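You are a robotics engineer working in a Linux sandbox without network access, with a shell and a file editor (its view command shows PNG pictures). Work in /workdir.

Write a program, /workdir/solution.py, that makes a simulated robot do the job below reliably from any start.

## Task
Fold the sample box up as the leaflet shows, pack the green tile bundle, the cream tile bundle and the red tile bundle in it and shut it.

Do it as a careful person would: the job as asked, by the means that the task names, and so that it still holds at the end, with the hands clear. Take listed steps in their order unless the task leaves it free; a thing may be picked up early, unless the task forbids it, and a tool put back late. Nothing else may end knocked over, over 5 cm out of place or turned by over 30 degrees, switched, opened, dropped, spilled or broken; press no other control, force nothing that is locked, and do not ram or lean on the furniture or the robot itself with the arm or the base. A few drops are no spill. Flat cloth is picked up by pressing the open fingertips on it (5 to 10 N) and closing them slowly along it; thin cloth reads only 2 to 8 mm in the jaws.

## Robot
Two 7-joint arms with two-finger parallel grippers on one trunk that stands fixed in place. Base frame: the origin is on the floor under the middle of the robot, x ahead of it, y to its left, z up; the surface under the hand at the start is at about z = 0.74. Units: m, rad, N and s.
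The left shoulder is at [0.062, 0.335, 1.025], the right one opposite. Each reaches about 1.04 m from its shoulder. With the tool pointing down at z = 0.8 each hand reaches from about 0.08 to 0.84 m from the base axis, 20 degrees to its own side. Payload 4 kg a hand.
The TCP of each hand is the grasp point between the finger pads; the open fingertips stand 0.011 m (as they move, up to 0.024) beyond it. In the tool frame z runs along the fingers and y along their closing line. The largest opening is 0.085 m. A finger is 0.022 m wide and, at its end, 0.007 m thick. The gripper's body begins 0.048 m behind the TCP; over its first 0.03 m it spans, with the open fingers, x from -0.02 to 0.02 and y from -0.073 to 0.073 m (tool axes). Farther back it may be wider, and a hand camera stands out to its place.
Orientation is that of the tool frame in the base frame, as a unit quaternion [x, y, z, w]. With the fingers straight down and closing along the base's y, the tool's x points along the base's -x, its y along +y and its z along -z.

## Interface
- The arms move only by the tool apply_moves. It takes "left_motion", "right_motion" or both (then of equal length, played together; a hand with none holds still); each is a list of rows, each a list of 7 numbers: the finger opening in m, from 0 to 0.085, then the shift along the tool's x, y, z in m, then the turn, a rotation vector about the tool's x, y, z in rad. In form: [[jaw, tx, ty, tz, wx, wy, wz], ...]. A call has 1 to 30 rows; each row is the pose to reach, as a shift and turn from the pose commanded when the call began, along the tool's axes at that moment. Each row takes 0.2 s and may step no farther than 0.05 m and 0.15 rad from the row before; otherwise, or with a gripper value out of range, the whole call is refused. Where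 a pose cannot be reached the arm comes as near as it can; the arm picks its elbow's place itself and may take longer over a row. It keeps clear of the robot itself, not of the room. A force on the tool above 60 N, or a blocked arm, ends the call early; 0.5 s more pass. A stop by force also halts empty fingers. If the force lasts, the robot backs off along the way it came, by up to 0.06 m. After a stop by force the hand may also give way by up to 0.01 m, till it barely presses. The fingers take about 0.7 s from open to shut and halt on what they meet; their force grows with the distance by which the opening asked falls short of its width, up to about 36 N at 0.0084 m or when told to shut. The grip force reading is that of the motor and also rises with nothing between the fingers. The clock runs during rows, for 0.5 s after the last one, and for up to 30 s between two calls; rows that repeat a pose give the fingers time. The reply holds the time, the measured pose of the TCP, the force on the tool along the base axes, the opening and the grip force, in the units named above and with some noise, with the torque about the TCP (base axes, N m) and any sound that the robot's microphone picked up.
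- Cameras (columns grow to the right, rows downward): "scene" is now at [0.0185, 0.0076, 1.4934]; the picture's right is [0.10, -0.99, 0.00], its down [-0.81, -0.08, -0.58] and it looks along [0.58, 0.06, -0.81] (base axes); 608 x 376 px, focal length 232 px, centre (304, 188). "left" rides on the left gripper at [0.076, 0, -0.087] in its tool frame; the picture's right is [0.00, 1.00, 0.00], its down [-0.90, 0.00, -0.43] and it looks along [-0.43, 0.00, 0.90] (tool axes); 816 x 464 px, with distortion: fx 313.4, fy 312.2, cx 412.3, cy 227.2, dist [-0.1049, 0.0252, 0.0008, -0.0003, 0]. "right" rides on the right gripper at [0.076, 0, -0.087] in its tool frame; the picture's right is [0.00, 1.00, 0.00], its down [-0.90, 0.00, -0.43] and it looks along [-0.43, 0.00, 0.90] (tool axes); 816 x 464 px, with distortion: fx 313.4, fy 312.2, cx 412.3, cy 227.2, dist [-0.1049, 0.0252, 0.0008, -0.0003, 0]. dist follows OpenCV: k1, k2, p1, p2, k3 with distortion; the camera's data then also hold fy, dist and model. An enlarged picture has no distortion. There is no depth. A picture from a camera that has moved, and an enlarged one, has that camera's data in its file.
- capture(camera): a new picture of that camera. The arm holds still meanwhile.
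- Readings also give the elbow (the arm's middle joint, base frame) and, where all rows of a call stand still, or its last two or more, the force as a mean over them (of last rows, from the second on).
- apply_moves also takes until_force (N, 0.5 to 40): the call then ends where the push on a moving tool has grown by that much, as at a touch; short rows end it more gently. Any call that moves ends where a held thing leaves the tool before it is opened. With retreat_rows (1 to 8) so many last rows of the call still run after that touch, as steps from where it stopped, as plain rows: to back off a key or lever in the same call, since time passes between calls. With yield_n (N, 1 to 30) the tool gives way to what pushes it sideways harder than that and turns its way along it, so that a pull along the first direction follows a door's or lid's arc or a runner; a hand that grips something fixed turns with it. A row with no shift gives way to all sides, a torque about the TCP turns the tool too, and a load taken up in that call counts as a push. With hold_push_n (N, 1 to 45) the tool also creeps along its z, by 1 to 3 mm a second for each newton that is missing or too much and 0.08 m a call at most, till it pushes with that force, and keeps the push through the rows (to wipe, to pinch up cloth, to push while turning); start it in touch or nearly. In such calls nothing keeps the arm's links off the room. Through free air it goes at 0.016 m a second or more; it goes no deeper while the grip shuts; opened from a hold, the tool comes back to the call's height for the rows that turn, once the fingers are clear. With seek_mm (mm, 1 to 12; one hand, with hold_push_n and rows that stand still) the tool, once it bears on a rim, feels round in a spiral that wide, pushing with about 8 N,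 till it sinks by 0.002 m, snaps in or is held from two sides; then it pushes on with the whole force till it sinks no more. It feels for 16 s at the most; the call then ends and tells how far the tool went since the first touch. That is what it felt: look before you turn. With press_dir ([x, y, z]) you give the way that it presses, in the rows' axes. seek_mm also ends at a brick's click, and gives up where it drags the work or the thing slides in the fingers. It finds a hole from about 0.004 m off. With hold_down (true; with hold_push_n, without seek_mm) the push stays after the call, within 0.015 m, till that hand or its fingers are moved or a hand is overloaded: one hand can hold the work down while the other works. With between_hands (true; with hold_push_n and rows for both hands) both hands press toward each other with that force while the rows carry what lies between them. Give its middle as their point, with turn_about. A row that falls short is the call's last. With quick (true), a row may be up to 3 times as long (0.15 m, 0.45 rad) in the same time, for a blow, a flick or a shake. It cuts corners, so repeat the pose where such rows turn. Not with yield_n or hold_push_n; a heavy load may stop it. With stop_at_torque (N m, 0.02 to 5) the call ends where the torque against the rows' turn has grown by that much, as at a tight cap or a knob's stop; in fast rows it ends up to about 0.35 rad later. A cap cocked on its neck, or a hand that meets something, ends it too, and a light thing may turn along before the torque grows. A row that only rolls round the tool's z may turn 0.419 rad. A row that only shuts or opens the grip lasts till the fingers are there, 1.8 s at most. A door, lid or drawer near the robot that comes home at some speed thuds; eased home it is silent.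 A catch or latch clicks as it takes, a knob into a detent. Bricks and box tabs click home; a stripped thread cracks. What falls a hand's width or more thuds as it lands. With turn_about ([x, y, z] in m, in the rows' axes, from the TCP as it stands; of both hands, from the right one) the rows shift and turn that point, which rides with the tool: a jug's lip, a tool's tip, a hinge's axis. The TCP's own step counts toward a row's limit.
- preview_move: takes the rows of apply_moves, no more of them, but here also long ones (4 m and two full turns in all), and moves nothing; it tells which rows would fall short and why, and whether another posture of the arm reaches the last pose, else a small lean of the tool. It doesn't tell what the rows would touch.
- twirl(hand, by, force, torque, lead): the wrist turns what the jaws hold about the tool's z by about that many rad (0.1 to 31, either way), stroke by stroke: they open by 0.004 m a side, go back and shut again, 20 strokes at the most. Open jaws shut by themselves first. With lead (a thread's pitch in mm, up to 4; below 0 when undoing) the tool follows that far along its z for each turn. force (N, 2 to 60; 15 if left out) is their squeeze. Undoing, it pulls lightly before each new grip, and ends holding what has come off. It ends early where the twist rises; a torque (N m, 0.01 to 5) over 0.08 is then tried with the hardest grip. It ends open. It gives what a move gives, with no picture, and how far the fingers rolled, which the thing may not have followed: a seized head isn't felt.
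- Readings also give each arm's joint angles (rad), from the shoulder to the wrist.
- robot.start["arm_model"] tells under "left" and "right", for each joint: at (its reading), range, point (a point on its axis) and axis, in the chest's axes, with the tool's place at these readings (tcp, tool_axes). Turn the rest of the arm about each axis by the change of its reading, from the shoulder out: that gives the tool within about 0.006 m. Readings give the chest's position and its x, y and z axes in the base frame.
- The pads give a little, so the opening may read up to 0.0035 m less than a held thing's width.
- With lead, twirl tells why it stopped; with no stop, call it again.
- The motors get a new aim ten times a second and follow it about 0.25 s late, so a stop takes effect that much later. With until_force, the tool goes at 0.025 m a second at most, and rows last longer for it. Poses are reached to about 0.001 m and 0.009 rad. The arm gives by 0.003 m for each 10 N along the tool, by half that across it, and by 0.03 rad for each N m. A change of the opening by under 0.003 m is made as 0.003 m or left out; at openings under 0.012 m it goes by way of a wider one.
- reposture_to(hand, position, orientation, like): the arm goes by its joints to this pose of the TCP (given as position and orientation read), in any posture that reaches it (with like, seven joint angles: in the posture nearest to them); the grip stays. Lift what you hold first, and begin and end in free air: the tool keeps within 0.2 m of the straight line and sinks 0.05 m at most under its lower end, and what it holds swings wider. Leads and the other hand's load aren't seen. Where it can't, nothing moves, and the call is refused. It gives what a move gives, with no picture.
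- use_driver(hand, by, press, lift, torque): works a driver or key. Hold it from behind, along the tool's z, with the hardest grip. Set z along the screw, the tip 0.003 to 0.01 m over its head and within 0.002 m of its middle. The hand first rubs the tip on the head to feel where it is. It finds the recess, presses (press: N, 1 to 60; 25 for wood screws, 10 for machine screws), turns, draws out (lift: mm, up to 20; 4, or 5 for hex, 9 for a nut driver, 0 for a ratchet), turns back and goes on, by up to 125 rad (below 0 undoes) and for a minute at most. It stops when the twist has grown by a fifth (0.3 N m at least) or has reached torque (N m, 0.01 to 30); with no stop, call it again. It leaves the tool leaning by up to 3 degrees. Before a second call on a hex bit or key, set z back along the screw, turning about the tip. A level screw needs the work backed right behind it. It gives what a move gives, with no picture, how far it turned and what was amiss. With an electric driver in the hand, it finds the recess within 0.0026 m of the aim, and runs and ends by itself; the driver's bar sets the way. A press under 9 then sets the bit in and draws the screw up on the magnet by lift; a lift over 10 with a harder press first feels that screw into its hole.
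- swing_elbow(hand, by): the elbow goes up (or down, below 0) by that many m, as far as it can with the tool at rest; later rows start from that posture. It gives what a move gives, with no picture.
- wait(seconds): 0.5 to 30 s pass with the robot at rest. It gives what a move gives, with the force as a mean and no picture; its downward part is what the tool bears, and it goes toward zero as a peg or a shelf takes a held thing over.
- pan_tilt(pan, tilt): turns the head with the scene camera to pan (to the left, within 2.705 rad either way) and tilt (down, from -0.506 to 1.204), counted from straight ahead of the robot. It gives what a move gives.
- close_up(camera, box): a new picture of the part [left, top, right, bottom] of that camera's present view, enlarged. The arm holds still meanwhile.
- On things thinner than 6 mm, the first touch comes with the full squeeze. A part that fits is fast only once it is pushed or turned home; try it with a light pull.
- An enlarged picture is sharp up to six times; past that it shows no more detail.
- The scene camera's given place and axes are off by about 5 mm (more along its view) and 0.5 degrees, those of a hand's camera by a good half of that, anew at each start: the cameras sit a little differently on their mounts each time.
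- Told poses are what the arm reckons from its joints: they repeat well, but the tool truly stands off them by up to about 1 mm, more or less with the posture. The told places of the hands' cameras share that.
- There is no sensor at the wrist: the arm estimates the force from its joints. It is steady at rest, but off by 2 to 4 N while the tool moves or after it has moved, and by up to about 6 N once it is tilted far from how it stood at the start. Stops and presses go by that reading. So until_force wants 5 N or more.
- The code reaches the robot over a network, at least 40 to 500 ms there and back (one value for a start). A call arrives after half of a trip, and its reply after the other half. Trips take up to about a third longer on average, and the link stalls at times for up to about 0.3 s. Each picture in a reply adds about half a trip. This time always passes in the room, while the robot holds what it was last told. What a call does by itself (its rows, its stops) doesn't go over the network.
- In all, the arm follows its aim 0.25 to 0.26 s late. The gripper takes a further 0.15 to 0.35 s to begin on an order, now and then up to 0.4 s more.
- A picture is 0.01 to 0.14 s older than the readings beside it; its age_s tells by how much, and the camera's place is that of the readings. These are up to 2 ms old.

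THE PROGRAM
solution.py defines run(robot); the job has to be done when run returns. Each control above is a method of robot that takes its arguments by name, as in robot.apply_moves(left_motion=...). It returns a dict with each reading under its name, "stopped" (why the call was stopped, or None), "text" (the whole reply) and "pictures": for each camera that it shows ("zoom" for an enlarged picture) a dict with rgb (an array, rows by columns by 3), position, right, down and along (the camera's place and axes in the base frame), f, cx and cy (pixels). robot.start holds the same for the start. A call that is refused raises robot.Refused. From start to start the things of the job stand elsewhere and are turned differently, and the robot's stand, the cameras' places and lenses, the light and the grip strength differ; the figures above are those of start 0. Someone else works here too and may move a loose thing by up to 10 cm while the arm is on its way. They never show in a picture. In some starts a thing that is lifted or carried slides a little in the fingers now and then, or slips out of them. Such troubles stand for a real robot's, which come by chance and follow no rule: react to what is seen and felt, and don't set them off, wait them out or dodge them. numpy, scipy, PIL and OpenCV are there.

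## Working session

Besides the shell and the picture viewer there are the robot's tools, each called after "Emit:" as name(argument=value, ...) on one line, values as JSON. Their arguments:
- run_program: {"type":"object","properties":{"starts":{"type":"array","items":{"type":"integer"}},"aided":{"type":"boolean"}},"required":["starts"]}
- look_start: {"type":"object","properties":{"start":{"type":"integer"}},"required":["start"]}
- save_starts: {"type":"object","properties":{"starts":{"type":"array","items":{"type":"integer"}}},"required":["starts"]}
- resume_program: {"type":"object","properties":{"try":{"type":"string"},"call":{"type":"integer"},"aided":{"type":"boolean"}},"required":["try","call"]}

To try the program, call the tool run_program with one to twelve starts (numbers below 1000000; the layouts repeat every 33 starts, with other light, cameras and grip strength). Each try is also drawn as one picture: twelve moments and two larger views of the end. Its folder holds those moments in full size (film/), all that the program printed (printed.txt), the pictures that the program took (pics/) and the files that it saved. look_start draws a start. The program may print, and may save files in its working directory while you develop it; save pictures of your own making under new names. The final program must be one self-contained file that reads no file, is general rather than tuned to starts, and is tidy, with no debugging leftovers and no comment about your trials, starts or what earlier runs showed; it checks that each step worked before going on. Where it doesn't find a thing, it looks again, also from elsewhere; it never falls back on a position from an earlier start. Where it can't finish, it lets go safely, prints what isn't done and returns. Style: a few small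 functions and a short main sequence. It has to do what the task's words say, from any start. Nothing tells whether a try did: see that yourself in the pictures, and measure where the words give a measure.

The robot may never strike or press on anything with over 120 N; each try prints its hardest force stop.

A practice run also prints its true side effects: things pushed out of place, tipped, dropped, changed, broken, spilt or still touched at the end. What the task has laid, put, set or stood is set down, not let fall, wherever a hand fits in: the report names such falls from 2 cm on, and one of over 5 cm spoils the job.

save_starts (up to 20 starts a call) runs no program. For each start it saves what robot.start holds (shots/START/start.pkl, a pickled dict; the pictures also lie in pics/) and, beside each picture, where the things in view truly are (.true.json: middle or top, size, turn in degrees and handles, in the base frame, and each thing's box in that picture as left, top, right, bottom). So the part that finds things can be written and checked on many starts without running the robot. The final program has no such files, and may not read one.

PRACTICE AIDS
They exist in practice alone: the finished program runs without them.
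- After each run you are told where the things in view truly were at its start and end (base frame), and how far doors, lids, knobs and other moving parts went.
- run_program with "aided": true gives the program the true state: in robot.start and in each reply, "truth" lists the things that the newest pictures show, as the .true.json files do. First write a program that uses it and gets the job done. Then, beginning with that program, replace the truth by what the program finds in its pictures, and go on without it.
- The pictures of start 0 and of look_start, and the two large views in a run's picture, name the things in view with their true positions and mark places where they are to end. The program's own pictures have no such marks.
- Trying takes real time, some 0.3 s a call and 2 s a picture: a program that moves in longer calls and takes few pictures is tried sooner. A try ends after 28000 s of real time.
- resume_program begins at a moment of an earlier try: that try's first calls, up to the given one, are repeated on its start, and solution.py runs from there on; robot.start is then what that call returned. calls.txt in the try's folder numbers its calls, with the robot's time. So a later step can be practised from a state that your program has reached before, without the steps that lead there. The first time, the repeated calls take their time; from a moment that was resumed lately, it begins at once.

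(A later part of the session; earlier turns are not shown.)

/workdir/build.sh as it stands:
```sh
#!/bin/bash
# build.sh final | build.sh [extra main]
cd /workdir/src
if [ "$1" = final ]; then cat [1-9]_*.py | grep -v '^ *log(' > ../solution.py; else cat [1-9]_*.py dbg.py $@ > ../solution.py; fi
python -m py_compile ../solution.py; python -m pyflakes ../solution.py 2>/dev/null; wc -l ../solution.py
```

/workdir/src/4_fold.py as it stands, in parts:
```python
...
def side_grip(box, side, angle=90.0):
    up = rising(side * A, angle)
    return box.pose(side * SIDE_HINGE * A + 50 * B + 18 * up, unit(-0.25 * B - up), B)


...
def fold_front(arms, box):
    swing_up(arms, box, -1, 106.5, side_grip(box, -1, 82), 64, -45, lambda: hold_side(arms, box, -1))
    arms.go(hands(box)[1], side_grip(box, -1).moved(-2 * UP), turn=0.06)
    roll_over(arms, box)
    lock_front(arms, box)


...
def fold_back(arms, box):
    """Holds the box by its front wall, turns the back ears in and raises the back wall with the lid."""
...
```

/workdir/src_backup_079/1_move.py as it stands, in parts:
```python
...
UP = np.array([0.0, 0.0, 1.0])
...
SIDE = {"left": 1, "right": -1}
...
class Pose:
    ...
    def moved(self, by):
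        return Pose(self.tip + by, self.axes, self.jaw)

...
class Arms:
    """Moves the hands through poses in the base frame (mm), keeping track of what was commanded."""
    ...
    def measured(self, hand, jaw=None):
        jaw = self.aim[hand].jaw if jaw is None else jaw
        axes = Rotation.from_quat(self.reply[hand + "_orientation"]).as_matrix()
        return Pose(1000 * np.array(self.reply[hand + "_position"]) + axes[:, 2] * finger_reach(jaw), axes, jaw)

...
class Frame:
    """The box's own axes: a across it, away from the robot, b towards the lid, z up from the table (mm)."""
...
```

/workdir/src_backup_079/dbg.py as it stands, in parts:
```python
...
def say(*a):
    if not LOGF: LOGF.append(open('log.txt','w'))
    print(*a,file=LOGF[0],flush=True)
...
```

Emit:
resume_program(try="080_start185", call=115, aided=true)

```text
start 185: the program ran to its end; ended at 407 s after 68 calls; force stops 0; side effects: sb box front is still touched; sb box inner is still touched; picture: runs/084_start185/film.png
truly, at the start (base frame, m): sample box middle [0.596, -0.074, 0.741], turned 146.0 degrees; green tile bundle middle [0.669, 0.221, 0.749], turned 24.0 degrees; sample box inside top [0.595, -0.076, 0.743], turned 146.0 degrees; cream tile bundle middle [0.52, 0.178, 0.749], turned 11.0 degrees; red tile bundle middle [0.662, -0.466, 0.749], turned -61.0 degrees; sample box lid middle [0.474, -0.257, 0.741], turned to -0.0 degrees (shut 90.0, open 0.0); sample box lid flap middle [0.418, -0.342, 0.741], turned to 0.0 degrees (shut 90.0, open 0.0); sample box left lid wing middle [0.553, -0.313, 0.741], turned to 0.0 degrees (shut 90.0, open 0.0); sample box right lid wing middle [0.392, -0.206, 0.741], turned to 0.0 degrees (shut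 90.0, open 0.0); sample box back wall middle [0.534, -0.168, 0.741], turned to -0.0 degrees (shut 90.0, open 0.0); sample box right front ear middle [0.569, 0.079, 0.741], turned to -0.0 degrees (shut 90.0, open 0.0); sample box left back ear middle [0.623, -0.227, 0.741], turned to 0.0 degrees (shut 90.0, open 0.0); sample box right side middle [0.507, -0.015, 0.741], turned to 0.0 degrees (shut 90.0, open 0.0); sample box right back ear middle [0.445, -0.108, 0.741], turned to 0.0 degrees (shut 90.0, open 0.0); sample box front wall middle [0.658, 0.019, 0.741], turned to -0.0 degrees (shut 90.0, open 0.0); sample box wall top middle [0.674, 0.043, 0.741], turned to -0.0 degrees (shut 90.0, open 0.0)
truly, at the end (base frame, m): sample box middle [0.52, 0.07, 0.741], turned 180.0 degrees; green tile bundle middle [0.679, 0.291, 0.749], turned 24.0 degrees; sample box inside top [0.52, 0.068, 0.743], turned 180.0 degrees; cream tile bundle middle [0.65, 0.395, 0.749], turned 12.0 degrees; red tile bundle middle [0.662, -0.466, 0.749], turned -61.0 degrees; sample box wall top middle [0.52, 0.153, 0.792], turned to 90.3 degrees (shut 90.0, open 0.0); sample box inner wall middle [0.52, 0.15, 0.767], turned to 90.3 degrees (shut 90.0, open 0.0); sample box front wall middle [0.52, 0.156, 0.767], turned to 89.7 degrees (shut 90.0, open 0.0); sample box right front ear middle [0.468, 0.153, 0.767], turned to 89.6 degrees (shut 90.0, open 0.0); sample box left front ear middle [0.573, 0.153, 0.767], turned to 89.6 degrees (shut 90.0, open 0.0); sample box lid flap middle [0.52, -0.205, 0.882], turned to 1.4 degrees (shut 90.0, open 0.0); sample box right side middle [0.439, 0.07, 0.767], turned to 89.7 degrees (shut 90.0, open 0.0); sample box left side middle [0.602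, 0.07, 0.767], turned to 89.7 degrees (shut 90.0, open 0.0); sample box lid middle [0.52, -0.123, 0.821], turned to -0.6 degrees (shut 90.0, open 0.0); sample box right back ear middle [0.467, -0.015, 0.767], turned to 86.4 degrees (shut 90.0, open 0.0); sample box left back ear middle [0.573, -0.016, 0.767], turned to 85.6 degrees (shut 90.0, open 0.0)
truly, parts that move: sample box lid turns from 90 (shut) to 0 (open) degrees: -0 at the start, -0.7 to 11.9 on the way, -0.6 at the end; sample box lid flap turns from 90 (shut) to 0 (open) degrees: 0 at the start, 0 to 2.2 on the way, 1.4 at the end; sample box left lid wing turns from 90 (shut) to 0 (open) degrees: 0 at the start, 0 to 1.3 on the way, 1.1 at the end; sample box right lid wing turns from 90 (shut) to 0 (open) degrees: 0 at the start, 0 to 0.1 on the way, 0 at the end; sample box back wall turns from 90 (shut) to 0 (open) degrees: -0 at the start, -1.7 to 13.3 on the way, -1.7 at the end; sample box right front ear turns from 90 (shut) to 0 (open) degrees: -0 at the start, -27.9 to 146.3 on the way, 89.6 at the end; sample box left back ear turns from 90 (shut) to 0 (open) degrees: 0 at the start, -27.9 to 143.6 on the way, 85.6 at the end; sample box right side turns from 90 (shut) to 0 (open) degrees: 0 at the start, 0 to 146.8 on the way, 89.7 at the end
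front and back done
```

```bash
cd /workdir && d=$(ls -d runs/* | tail -1); echo "== $d"; cut -c1-150 $d/log.txt | grep -v -E "ear (over|started|left)|ear:|squeezed"; for s in 33 2 64; do echo "== 078 $s"; grep -E "^[0-9]+ (lifted|lowered|raised|back wall|pinched wing)" runs/078_start$s/log.txt | cut -c1-110 | head -8; done
```

```text
== runs/084_start185
box [518.8  70.   -1.6] [437.3  20.3 757.8]
   ! 247 stopped in row 10 (right hand): the held thing left the tool; the commanded pose is now the measured one
248 lifted 0.0: LBE=-13 LFE=87 LS=87 RBE=-13 RFE=86 RS=76 @[527  70 -90   0] green@[679 291 749] cream@[650 395 749] red@[ 662 -466  749]
256 pinched side 2.8: RS=90 @[518  70 -90   0]
259 lifted 2.8: RS=64 @[515  69 -90  18]
266 lowered: FW=17 IW=7 RS=82 WT=8 @[519  70 -90   0]
272 raised: FW=84 IW=3 LFE=89 RFE=88 WT=4
276 top: FW=90 IW=11 RFE=90 RS=90 WT=74 @[520  68 -91   0]
283 drooped: IW=47 LS=90 WT=98
297 free: IW=100 WT=79
   ~ 299 heard: click, click
299 pressed: IW=89 WT=90 F20/5
307 pinched front wall 9.5:
377 lifted 9.5: BW=-2
385 lowered: LID=5
390 raised: LID=12 FL=2 @[520  69 -90   1]
407 back wall: LID=-1 F7/3
== 078 33
204 lifted: RS=70 @[423  69 -90  12]
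211 lowered: FW=18 IW=6 RS=82 WT=7 @[426  69 -90   0] F4/54
217 raised: FW=87 IW=3 LFE=89 RFE=89 WT=4 F3/54
337 lifted: BW=-2
344 lowered: LID=5
350 raised: LID=80 FL=2
366 back wall: LID=24
374 pinched wing 4.1: LID=28 @[428  72 -90   1] F5/8
== 078 2
240 lifted: LS=64 @[519 -69  90  18]
247 lowered: FW=16 IW=7 LS=82 WT=8 @[524 -69  91   1]
253 raised: FW=84 IW=3 LFE=88 RFE=89 WT=4
368 lifted: BW=-2
375 lowered: LID=5
380 raised: LID=12 FL=2
397 back wall: LID=-0
404 pinched wing 2.7:
== 078 64
236 lifted: RS=64 @[619  69 -90  18]
242 lowered: FW=16 IW=7 RS=82 WT=8 @[624  69 -90   0]
248 raised: FW=84 IW=3 LFE=89 RFE=88 WT=4
358 lifted: BW=-2
364 lowered: LID=5
370 raised: LID=12 FL=2
386 back wall: LID=-1
394 pinched wing 2.9:
```

```bash
cd /workdir && for f in runs/05[4-9]*/log.txt runs/06*/log.txt runs/07*/log.txt; do echo -n "$(echo $f | sed -E 's/runs\/|start|\/log.txt//g') $(grep -E '^[0-9]+ raised' $f | tail -1 | grep -o 'LID=[0-9-]*'); "; done | fold -w 200; echo; for d in 078_start33 083_start33 054_start33 063_start0; do echo "== $d"; awk '/pinched front wall/{p=1} p&&/pinched front|ear|raised|back wall/{print} /back wall/{exit}' runs/$d/log.txt | cut -c1-90 | tr '\n' ';'; echo; done
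```

```text
054_21 LID=12; 054_23 LID=11; 054_33 LID=12; 054_35 LID=12; 054_57 LID=12; 054_68 LID=12; 056_26 LID=12; 056_30 LID=12; 056_31 LID=12; 057_2 LID=12; 057_21 LID=12; 057_64 ; 059_17 ; 059_64 ; 059_72 ; 
060_2 ; 061_30 LID=12; 061_64 LID=12; 062_2 LID=12; 062_30 LID=12; 062_64 LID=12; 063_0 LID=12; 063_17 LID=12; 063_2 LID=12; 063_26 LID=12; 063_64 LID=12; 063_72 ; 064_72 ; 065_64 ; 065_72 ; 066_17 ; 
066_72 ; 067_31 LID=12; 067_35 LID=12; 067_48 LID=12; 067_72 LID=12; 078_146 LID=12; 078_2 LID=12; 078_33 LID=80; 078_64 LID=12; 
== 078_start33
262 pinched front wall 9.5: F5/45;276 ear started: LBE=54 @[427  70 -90   0];279 ear left: LBE=29;290 ear started: RBE=43 F0/7;293 ear left: RBE=22;311 ear over 1: LBE=138;314 ear: LBE=82;330 ear over 4: RBE=152;333 ear: RBE=91;350 raised: LID=80 FL=2;366 back wall: LID=24;
== 083_start33
279 pinched front wall 9.5: @[421  64 -89   0] F11/9;292 ear started: LBE=44 @[421  70 -90   0];296 ear left: LBE=23;306 ear started: RBE=42;309 ear left: RBE=21;328 ear over 1: LBE=136;331 ear: LBE=81;347 ear over 3: RBE=139;350 ear: RBE=82;366 raised: BW=0 LID=21 F10/6;383 back wall: F9/3;
== 054_start33
268 pinched front wall 9.5:;281 ear started: LBE=51;284 ear left: LBE=27;295 ear started: RBE=52;298 ear left: RBE=27;317 ear over 2: LBE=145;319 ear: LBE=86;336 ear over 4: RBE=147;339 ear: RBE=87;354 raised: LID=12 FL=2 F5/8;370 back wall: LID=-0;
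== 063_start0
240 pinched front wall 9.7:;253 ear started: LBE=50 @[423  70 -91   0];256 ear left: LBE=26;266 ear started: RBE=52 @[425  70 -90   0];270 ear left: RBE=27;289 ear over 2: LBE=148;292 ear: LBE=88;310 ear over 3: RBE=146;312 ear: RBE=87;327 raised: LID=12 FL=2;343 back wall: LID=-0;
```

```bash
cd /workdir && cat > src/x7.py <<'E'


_let_go = let_go
def let_go(arms, hand, *a, **k):
    _let_go(arms, hand, *a, **k)
    say("   off", {h: (np.round(arms.measured(h).tip - arms.aim[h].tip, 1).tolist(), round(float(np.degrees(Rotation.from_matrix(arms.measured(h).axes.T @ arms.aim[h].axes).magnitude())), 1)) for h in SIDE})


def run(robot):
    arms = Arms(robot)
    for hand in SIDE:
        arms.aim[hand] = arms.measured(hand, 0.0)
    tip = arms.aim["right"].tip
    box = Frame(tip[0] + 81.5, 70, -np.pi / 2)
    arms.aim["right"] = side_grip(box, -1).moved(-2 * UP)
    say("box", box.place, tip)
    try:
        fold_front(arms, box)
        fold_back(arms, box)
        print("front and back done")
    except Trouble as trouble:
        print("trouble", trouble)
E
./build.sh x7.py
```

```text
1344 ../solution.py
```

Emit:
resume_program(try="078_start33", call=78, aided=true)

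```text
start 33: the program ran to its end; ended at 383 s after 71 calls; force stops 0; side effects: sb box front is still touched; sb box inner is still touched; picture: runs/085_start33/film.png
truly, at the start (base frame, m): sample box middle [0.551, 0.044, 0.741], turned 148.0 degrees; green tile bundle middle [0.548, 0.461, 0.749], turned -99.0 degrees; sample box inside top [0.55, 0.042, 0.743], turned 148.0 degrees; cream tile bundle middle [0.664, 0.295, 0.749], turned 109.0 degrees; red tile bundle middle [0.703, -0.345, 0.749], turned -168.0 degrees; sample box right front ear middle [0.519, 0.196, 0.741], turned to -0.0 degrees (shut 90.0, open 0.0); sample box inner wall middle [0.64, 0.188, 0.741], turned to 0.0 degrees (shut 90.0, open 0.0); sample box wall top middle [0.625, 0.164, 0.741], turned to -0.0 degrees (shut 90.0, open 0.0); sample box lid middle [0.436, -0.143, 0.741], turned to 0.0 degrees (shut 90.0, open 0.0); sample box front wall middle [0.61, 0.139, 0.741], turned to -0.0 degrees (shut 90.0, open 0.0); sample box right lid wing middle [0.352, -0.095, 0.741], turned to 0.0 degrees (shut 90.0, open 0.0); sample box left lid wing middle [0.516, -0.196, 0.741], turned to 0.0 degrees (shut 90.0, open 0.0); sample box back wall middle [0.492, -0.052, 0.741], turned to -0.0 degrees (shut 90.0, open 0.0); sample box lid flap middle [0.382, -0.23, 0.741], turned to 0.0 degrees (shut 90.0, open 0.0); sample box right side middle [0.459, 0.1, 0.741], turned to -0.0 degrees (shut 90.0, open 0.0); sample box right back ear middle [0.401, 0.005, 0.741], turned to 0.0 degrees (shut 90.0, open 0.0)
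truly, at the end (base frame, m): sample box middle [0.421, 0.069, 0.742], turned 180.0 degrees; green tile bundle middle [0.548, 0.461, 0.749], turned -99.0 degrees; sample box inside top [0.421, 0.068, 0.743], turned 180.0 degrees; cream tile bundle middle [0.664, 0.295, 0.749], turned 109.0 degrees; red tile bundle middle [0.703, -0.345, 0.749], turned -168.0 degrees; sample box wall top middle [0.422, 0.153, 0.793], turned to 82.2 degrees (shut 90.0, open 0.0); sample box inner wall middle [0.422, 0.149, 0.768], turned to 98.4 degrees (shut 90.0, open 0.0); sample box front wall middle [0.422, 0.156, 0.767], turned to 89.9 degrees (shut 90.0, open 0.0); sample box left front ear middle [0.474, 0.153, 0.767], turned to 89.6 degrees (shut 90.0, open 0.0); sample box right front ear middle [0.369, 0.153, 0.767], turned to 89.6 degrees (shut 90.0, open 0.0); sample box lid flap middle [0.421, -0.238, 0.814], turned to 1.2 degrees (shut 90.0, open 0.0); sample box left side middle [0.503, 0.069, 0.767], turned to 89.5 degrees (shut 90.0, open 0.0); sample box right side middle [0.34, 0.07, 0.767], turned to 90.0 degrees (shut 90.0, open 0.0); sample box lid middle [0.421, -0.144, 0.774], turned to 21.4 degrees (shut 90.0, open 0.0); sample box right back ear middle [0.368, -0.018, 0.767], turned to 82.3 degrees (shut 90.0, open 0.0); sample box left back ear middle [0.475, -0.019, 0.767], turned to 80.2 degrees (shut 90.0, open 0.0)
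truly, parts that move: sample box right front ear turns from 90 (shut) to 0 (open) degrees: -0 at the start, -0 to 90 on the way, 89.6 at the end; sample box inner wall turns from 90 (shut) to 0 (open) degrees: 0 at the start, 0 to 107.9 on the way, 98.4 at the end; sample box wall top turns from 90 (shut) to 0 (open) degrees: -0 at the start, -0 to 98.4 on the way, 82.2 at the end; sample box lid turns from 90 (shut) to 0 (open) degrees: 0 at the start, -0.7 to 21.4 on the way, 21.4 at the end; sample box front wall turns from 90 (shut) to 0 (open) degrees: -0 at the start, -0 to 90.5 on the way, 89.9 at the end; sample box right lid wing turns from 90 (shut) to 0 (open) degrees: 0 at the start, 0 to 0.1 on the way, 0.1 at the end; sample box left lid wing turns from 90 (shut) to 0 (open) degrees: 0 at the start, 0 to 1.2 on the way, 1.1 at the end; sample box back wall turns from 90 (shut) to 0 (open) degrees: -0 at the start, -1.7 to 1.3 on the way, 1.3 at the end
front and back done
```

```bash
cd /workdir && d=$(ls -d runs/* | tail -1); echo "== $d"; cut -c1-150 $d/log.txt | grep -v -E "squeezed|   J"
```

```text
== runs/085_start33
box [422.   70.   -1.6] [340.5  20.6 757.9]
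204 lifted 2.7: LBE=-18 LFE=86 LS=89 RBE=-21 RFE=87 RS=70 @[423  69 -90  12] green@[548 461 749] cream@[664 295 749]
   ! 212 stopped in row 13 (right hand): the force on the tool changed by as much as was asked; the commanded pose now lies on the row's line, as far 
212 slipped 2.7: FW=7 IW=7 RS=82 WT=9 @[423  60 -91   0]
   off {'left': ([1.0, 0.2, 0.6], 0.3), 'right': ([-1.5, -6.7, 1.1], 0.5)}
222 pinched side 2.7: FW=-0 IW=2 RS=90 WT=3 @[421  57 -91   0]
226 lifted 2.7: RS=64 @[417  57 -90  18]
233 lowered: FW=13 IW=7 RS=82 WT=10 @[421  57 -91   0] F3/8
239 raised: FW=74 IW=5 LFE=88 WT=8 @[423  56 -91   0]
244 top: FW=90 IW=12 LFE=90 RFE=90 RS=90 WT=66 F8/6
253 drooped: IW=59 WT=98 @[421  59 -90   0]
   off {'left': ([0.5, 0.6, 0.3], 0.1), 'right': ([-2.5, -6.0, 2.7], 0.6)}
267 free: IW=101 WT=78 @[420  59 -90   0]
   ~ 271 heard: click, click
271 pressed: IW=98 WT=81 F15/6
279 pinched front wall 9.5: @[421  64 -89   0] F11/9
   off {'left': ([0.2, 0.7, 1.4], 0.3), 'right': ([-0.8, -6.9, 1.5], 0.5)}
292 ear started: LBE=45 @[422  70 -90   0]
   off {'left': ([0.6, 0.3, 1.3], 0.2), 'right': ([-1.9, -7.7, 0.8], 0.7)}
295 ear left: LBE=23
306 ear started: RBE=41
   off {'left': ([0.5, 0.5, 1.3], 0.2), 'right': ([-1.2, -6.8, 2.0], 0.4)}
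309 ear left: RBE=20
328 ear over 2: LBE=135
330 ear: LBE=80
347 ear over 3: RBE=139
350 ear: RBE=82
352 lifted 9.5: BW=-2
361 lowered: LID=5 F10/5
366 raised: BW=0 LID=21
383 back wall:
```

```bash
cd /workdir && cat build.sh && wc -l src/*.py && cat src/1_move.py
```

```text
#!/bin/bash
# build.sh final | build.sh [extra main]
cd /workdir/src
if [ "$1" = final ]; then cat [1-9]_*.py | grep -v '^ *log(' > ../solution.py; else cat [1-9]_*.py dbg.py $@ > ../solution.py; fi
python -m py_compile ../solution.py; python -m pyflakes ../solution.py 2>/dev/null; wc -l ../solution.py
  324 src/1_move.py
  225 src/2_see.py
  266 src/3_tiles.py
  462 src/4_fold.py
   45 src/dbg.py
    7 src/x1.py
    9 src/x2.py
   10 src/x3.py
   11 src/x4.py
   19 src/x5.py
   15 src/x6.py
   22 src/x7.py
 1415 total
"""Folds a flat sample box as its leaflet shows, packs three tile bundles in it and shuts it.

Lengths are in mm. Headings and turns are in radians, all other angles in degrees.
"""
import re

import cv2
import numpy as np
from scipy.spatial.transform import Rotation

UP = np.array([0.0, 0.0, 1.0])
TOOL_DOWN = np.diag([1.0, -1.0, -1.0])
SIDE = {"left": 1, "right": -1}
SHOULDER = {h: np.array([62.0, 335.0 * s, 1025.0]) for h, s in SIDE.items()}
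ARM, HAND = 712.0, 310.0  # From the shoulder to the wrist with the elbow still a little bent, and on to the TCP.
ASIDE_JOINTS = [-0.78, 0.38, 0.0, 1.94, 0.0, 0.82, 0.77]
TABLE_Z = 740.0
OPEN = 85.0

# The blank, measured from the middle of its floor to the middle of the card's thickness.
A, B = np.eye(3)[:2]
HALF = 1.4
SIDE_HINGE, EAR_HINGE, END_HINGE, WING_HINGE = 81.5, 83.2, 86.5, 77.0
WALL, LID, WING, FLAP = 51.3, 162.8, 45.0, 43.4
HALF_OUTLINE = [(78, -193), (80, -141), (122, -141), (131, -121), (132.8, -83), (132.8, 83), (131, 121), (122, 141),
                (78.5, 141), (89.5, 146.5), (109.5, 166.5), (122, 191.5), (122, 280), (77, 295), (73, 300.6), (61, 344)]
OUTLINE = np.array([(a, b, 2) for a, b in HALF_OUTLINE] + [(-a, b, 2) for a, b in HALF_OUTLINE[::-1]], float)
LID_REST = 33.0  # The slope to which the back wall springs back after it has been stood up.
TILE, TILE_HEIGHT = 48.0, 18.0
GRIP_JAW, GRIP_HEIGHT = 38.0, 3.5  # The opening asked for a tile, and the fingertips' height over its underside.

# Colours, as weights on brightness, warmth and redness.
CARD = (0.0, 1.0, 0.5)
TILES = {"green": (-0.03, 0.45, -2.0), "cream": (0.55, -0.15, -0.3), "red": (0.0, -0.7, 1.5)}


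class Trouble(Exception):
    """A step that could not be done."""


def unit(v):
    v = np.asarray(v, float)
    return v / np.linalg.norm(v)


def sin(deg):
    return np.sin(np.radians(deg))


def cos(deg):
    return np.cos(np.radians(deg))


def tan(deg):
    return np.tan(np.radians(deg))


def rising(out, angle):
    """The way a panel points that lay along `out` and has been folded up by an angle."""
    return out * cos(angle) + UP * sin(angle)


def finger_reach(jaw):
    """How far the fingertips stand beyond the TCP at an opening."""
    return np.sqrt(57.5 ** 2 - (jaw / 2 - 5.5) ** 2) - 33.2


# ---------------------------------------------------------------- Moving


class Pose:
    """A hand: the point between its fingertips, its axes and its opening."""

    def __init__(self, tip, axes, jaw):
        self.tip, self.axes, self.jaw = np.asarray(tip, float), axes, float(jaw)

    @classmethod
    def of(cls, tip, along, camera, jaw=0.0):
        z = unit(along)
        x = unit(camera - z * np.dot(camera, z))
        return cls(tip, np.column_stack([x, np.cross(z, x), z]), jaw)

    @property
    def tcp(self):
        return self.tip - self.axes[:, 2] * finger_reach(self.jaw)

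    def moved(self, by):
        return Pose(self.tip + by, self.axes, self.jaw)

    def back(self, by):
        return self.moved(-by * self.axes[:, 2])

    def raised(self, height):
        return self.moved(UP * (TABLE_Z + height - self.tip[2]))

    def opened(self, jaw):
        """The same TCP with another opening."""
        return Pose(self.tcp + self.axes[:, 2] * finger_reach(jaw), self.axes, jaw)


def stretch(hand, pose):
    """How much longer the arm would have to be to take a pose."""
    return np.linalg.norm(pose.tcp - HAND * pose.axes[:, 2] - SHOULDER[hand]) - ARM


def reachable(hand, pose):
    """A pose, leant outwards about its TCP if the arm is too short for it as it is."""
    if stretch(hand, pose) <= 0:
        return pose
    line, along = pose.tcp - SHOULDER[hand], pose.axes[:, 2]
    distance = np.linalg.norm(line)
    allowed = np.arccos(min(1, (distance ** 2 + HAND ** 2 - ARM ** 2) / (2 * HAND * distance)))
    lean = Rotation.from_rotvec((np.arccos(along @ line / distance) - allowed) * unit(np.cross(along, line)))
    return Pose(pose.tcp + lean.apply(pose.tip - pose.tcp), lean.as_matrix() @ pose.axes, pose.jaw)


def lean_and_spin(axes, near):
    """Axes as a lean from straight down and a spin about the vertical, taken nearest to a given spin."""
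    pivot = np.cross(-UP, axes[:, 2])
    size = np.linalg.norm(pivot)
    lean = pivot * (np.arctan2(size, -axes[2, 2]) / size if size > 1e-9 else 0.0)
    x = Rotation.from_rotvec(-lean).apply(axes[:, 0])
    return np.array([lean[0], lean[1], near + (np.arctan2(x[1], x[0]) - near + np.pi) % (2 * np.pi) - np.pi])


def axes_from(turn):
    return (Rotation.from_rotvec([turn[0], turn[1], 0]) * Rotation.from_rotvec([0, 0, turn[2]])).as_matrix() @ TOOL_DOWN


class Arms:
    """Moves the hands through poses in the base frame (mm), keeping track of what was commanded."""

    def __init__(self, robot):
        self.robot, self.reply = robot, robot.start
        self.aim, self.spin, self.clicks = {}, {}, 0
        for hand in SIDE:
            self.aim[hand] = self.measured(hand, min(OPEN, self.width(hand)))
            reach = self.aim[hand].tip - SHOULDER[hand]
            self.spin[hand] = np.arctan2(reach[1], reach[0]) - SIDE[hand] * self.reply[hand + "_joint angles"][6]

    def width(self, hand):
        return 1000 * self.reply[hand + "_gripper_width"]

    def measured(self, hand, jaw=None):
        jaw = self.aim[hand].jaw if jaw is None else jaw
        axes = Rotation.from_quat(self.reply[hand + "_orientation"]).as_matrix()
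        return Pose(1000 * np.array(self.reply[hand + "_position"]) + axes[:, 2] * finger_reach(jaw), axes, jaw)

    def rows(self, hand, way, step, turn):
        """Cuts a way into short rows; the hand spins the way round that its wrist allows."""
        here, rows = self.aim[hand], []
        start = lean_and_spin(here.axes, self.spin[hand])
        for goal in [reachable(hand, pose) for pose in way]:
            end = lean_and_spin(goal.axes, -0.45 * SIDE[hand])
            angle = 1.06 * np.linalg.norm(end - start)
            length = np.linalg.norm(goal.tcp - here.tcp) + 12 * angle
            count = max(1, int(np.ceil(max(length / step, angle / turn) - 1e-6)))
            for k in np.arange(1, count + 1) / count:
                between = start + k * (end - start)
                jaw = here.jaw + k * (goal.jaw - here.jaw)
                rows.append((Pose(here.tip + k * (goal.tip - here.tip), axes_from(between), jaw), between[2]))
            here, start = goal, end
        return rows

    def send(self, rows, **options):
        before = dict(self.aim)
        for hand, part in rows.items():
            base = before[hand]
            options[hand + "_motion"] = [
                [pose.jaw / 1000, *(base.axes.T @ (pose.tcp - base.tcp) / 1000).tolist(),
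                 *Rotation.from_matrix(base.axes.T @ pose.axes).as_rotvec().tolist()] for pose, _ in part]
        self.reply = self.robot.apply_moves(**options)
        for hand, part in rows.items():
            self.aim[hand], self.spin[hand] = part[-1]
        self.clicks += self.reply["text"].count("click")
        stopped = self.reply["stopped"]
        short = [hand for hand in rows if hand + " hand out of reach" in self.reply["text"]]
        if stopped and "on the row's line" in stopped:
            for hand in rows:
                end = self.aim[hand]
                way = unit(end.tip - before[hand].tip)
                self.aim[hand] = end.moved(way * (np.dot(self.measured(hand).tip - end.tip, way) + 1))
        elif stopped:
            self.aim = {hand: self.measured(hand) for hand in SIDE}
        log(self, None if stopped or short else False)
        for hand in short:
            if np.linalg.norm(self.measured(hand).tip - self.aim[hand].tip) > 3:
                self.aim[hand] = self.measured(hand)
                raise Trouble(f"the {hand} hand can't reach its place")
        return stopped

    def move(self, ways, step=45.0, turn=0.145, carrying=False, **options):
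        """Plays the ways of one or both hands together; returns why it stopped early, if it did."""
        rows = {hand: self.rows(hand, way, step, turn) for hand, way in ways.items()}
        count = max(map(len, rows.values()))
        rows = {hand: part + part[-1:] * (count - len(part)) for hand, part in rows.items()}
        first = 0
        while first < count:
            last = min(count, first + 30)
            for hand, part in rows.items():
                swing = [Rotation.from_matrix(self.aim[hand].axes.T @ p.axes).magnitude() for p, _ in part[first:last]]
                last = min([last] + [first + k for k, angle in enumerate(swing) if angle > 2.7])
            aims = dict(self.aim)
            stopped = self.send({hand: part[first:last] for hand, part in rows.items()}, **options)
            if stopped and "left the tool" in stopped and not carrying:
                first += int(re.search(r"row (\d+)", self.reply["text"]).group(1))
                rest = {hand: [pose for pose, _ in part[min(first, count - 1):]] for hand, part in rows.items()}
                return self.move({**{hand: [aim] for hand, aim in aims.items()}, **rest}, step, turn, **options)
            if stopped and not carrying and "until_force" not in options:
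                raise Trouble(f"a hand was stopped: {stopped}")
            if stopped:
                return stopped
            first = last
        return None

    def go(self, hand, *way, **options):
        return self.move({hand: way}, **options)

    def is_flipped(self, hand):
        """Whether an arm's shoulder or wrist is bent over backwards."""
        joints = self.reply[hand + "_joint angles"]
        return min(joints[1], joints[5]) < 0

    def reposture(self, hand, pose, joints):
        self.reply = self.robot.reposture_to(hand=hand, position=(pose.tcp / 1000).tolist(), like=joints,
                                             orientation=Rotation.from_matrix(pose.axes).as_quat().tolist())
        self.aim[hand], self.spin[hand] = pose, lean_and_spin(pose.axes, 0)[2]
        log(self, f"! unflipped {self.reply[hand + '_joint angles']} {notes(self.reply)}")

    def wait(self, seconds):
        self.reply = self.robot.wait(seconds=seconds)

    def look(self, camera):
        return self.robot.capture(camera=camera)["pictures"][camera]


class Frame:
    """The box's own axes: a across it, away from the robot, b towards the lid, z up from the table (mm)."""

    def __init__(self, x, y, heading):
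        self.place = np.array([x, y, heading], float)
        b = np.array([np.cos(heading), np.sin(heading), 0.0])
        self.lid_side = 1 if b[1] > 0 else -1
        self.axes = np.column_stack([self.lid_side * np.cross(b, UP), b, UP])
        self.origin = np.array([x, y, TABLE_Z])

    def point(self, p):
        return self.origin + np.asarray(p, float) @ self.axes.T

    def shifted(self, by):
        return Frame(*self.point(by)[:2], self.place[2])

    def local(self, p):
        return (np.asarray(p, float) - self.origin) @ self.axes

    def pose(self, p, along=(0, 0, -1), camera=(1, 0, 0), jaw=0.0):
        """The hand with its fingertips at p, pointing along a way, with its camera to one side."""
        return Pose.of(self.point(p), self.axes @ along, self.axes @ camera, jaw)


def hands(box):
    """The hand at the front wall's end of the box and the one at the lid's end."""
    return ("right", "left") if box.lid_side > 0 else ("left", "right")


def lift_clear(arms, *names, height=110.0):
    low = [hand for hand in names if arms.aim[hand].tip[2] < TABLE_Z + height - 1]
    if low:
        arms.move({hand: [arms.aim[hand].raised(height)] for hand in low})


def step_aside(arms, *names):
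    """Takes hands off to the sides, out of the head camera's view, and their arms into the usual posture."""
    lift_clear(arms, *names, height=100)
    aside = {hand: Pose.of([340, 600 * SIDE[hand], TABLE_Z + 140], -UP, A, arms.aim[hand].jaw) for hand in names}
    for hand in filter(arms.is_flipped, names):
        arms.reposture(hand, aside[hand], ASIDE_JOINTS)
    arms.move({hand: [pose] for hand, pose in aside.items()})


def press(arms, hand, box, spot, along=-UP, camera=A, depth=12.0):
    """Holds the card down with a fingertip; the arm gives outwards under load, so it aims inwards."""
    touch = box.pose(spot, along, camera)
    arms.go(hand, touch.raised(max(80.0, arms.aim[hand].tip[2] - TABLE_Z)), touch.moved(7 * UP))
    inwards = unit((SHOULDER[hand] - touch.tip) * [1, 1, 0])
    arms.go(hand, touch, touch.moved(depth * (0.37 * inwards - UP)), step=4)


def release(arms, hand, height=90.0):
    here = arms.measured(hand)
    arms.go(hand, here.moved(2 * UP), here.moved(10 * UP), step=3)
    arms.go(hand, here.raised(height))


def feel(arms, hand, pose, way, reach=14.0):
    """Goes to a pose and on along a way till something holds the finger back; returns how far it got."""
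    for beyond in np.arange(1.0, reach, 3.0):
        arms.go(hand, pose.moved(beyond * way), step=5)
        got = np.dot(arms.measured(hand).tip - pose.tip, way)
        if got < beyond - 2.0:
            log(arms, f"felt {got:.1f}")
            return got
    raise Trouble("the card's edge is not where it should be")


def pinch(arms, hand, ready, grip, what, thickness=2 * HALF):
    """Goes from an open pose clear of a panel to a grip on it, and checks what the fingers hold."""
    for _ in range(3):
        arms.go(hand, ready, ready, ready)
        arms.go(hand, grip.opened(ready.jaw), step=30)
        arms.go(hand, *[grip.opened(jaw) for jaw in np.arange(ready.jaw - 16, 6, -16)], grip, grip, grip, grip)
        if arms.width(hand) > thickness + 2:
            arms.go(hand, grip, grip, grip)
        log(arms, f"pinched {what} {arms.width(hand):.1f}")
        if thickness - 1.8 < arms.width(hand) < thickness + 3:
            return
        arms.go(hand, *[grip.opened(ready.jaw)] * 4)
    raise Trouble(f"the {what} is not between the fingers")


def let_go(arms, hand, jaw=36.0, height=100.0):
    here = arms.measured(hand)
    arms.go(hand, here.opened(jaw / 2), here.opened(jaw), here.opened(jaw), here.opened(jaw))
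    lift_clear(arms, hand, height=height)
```

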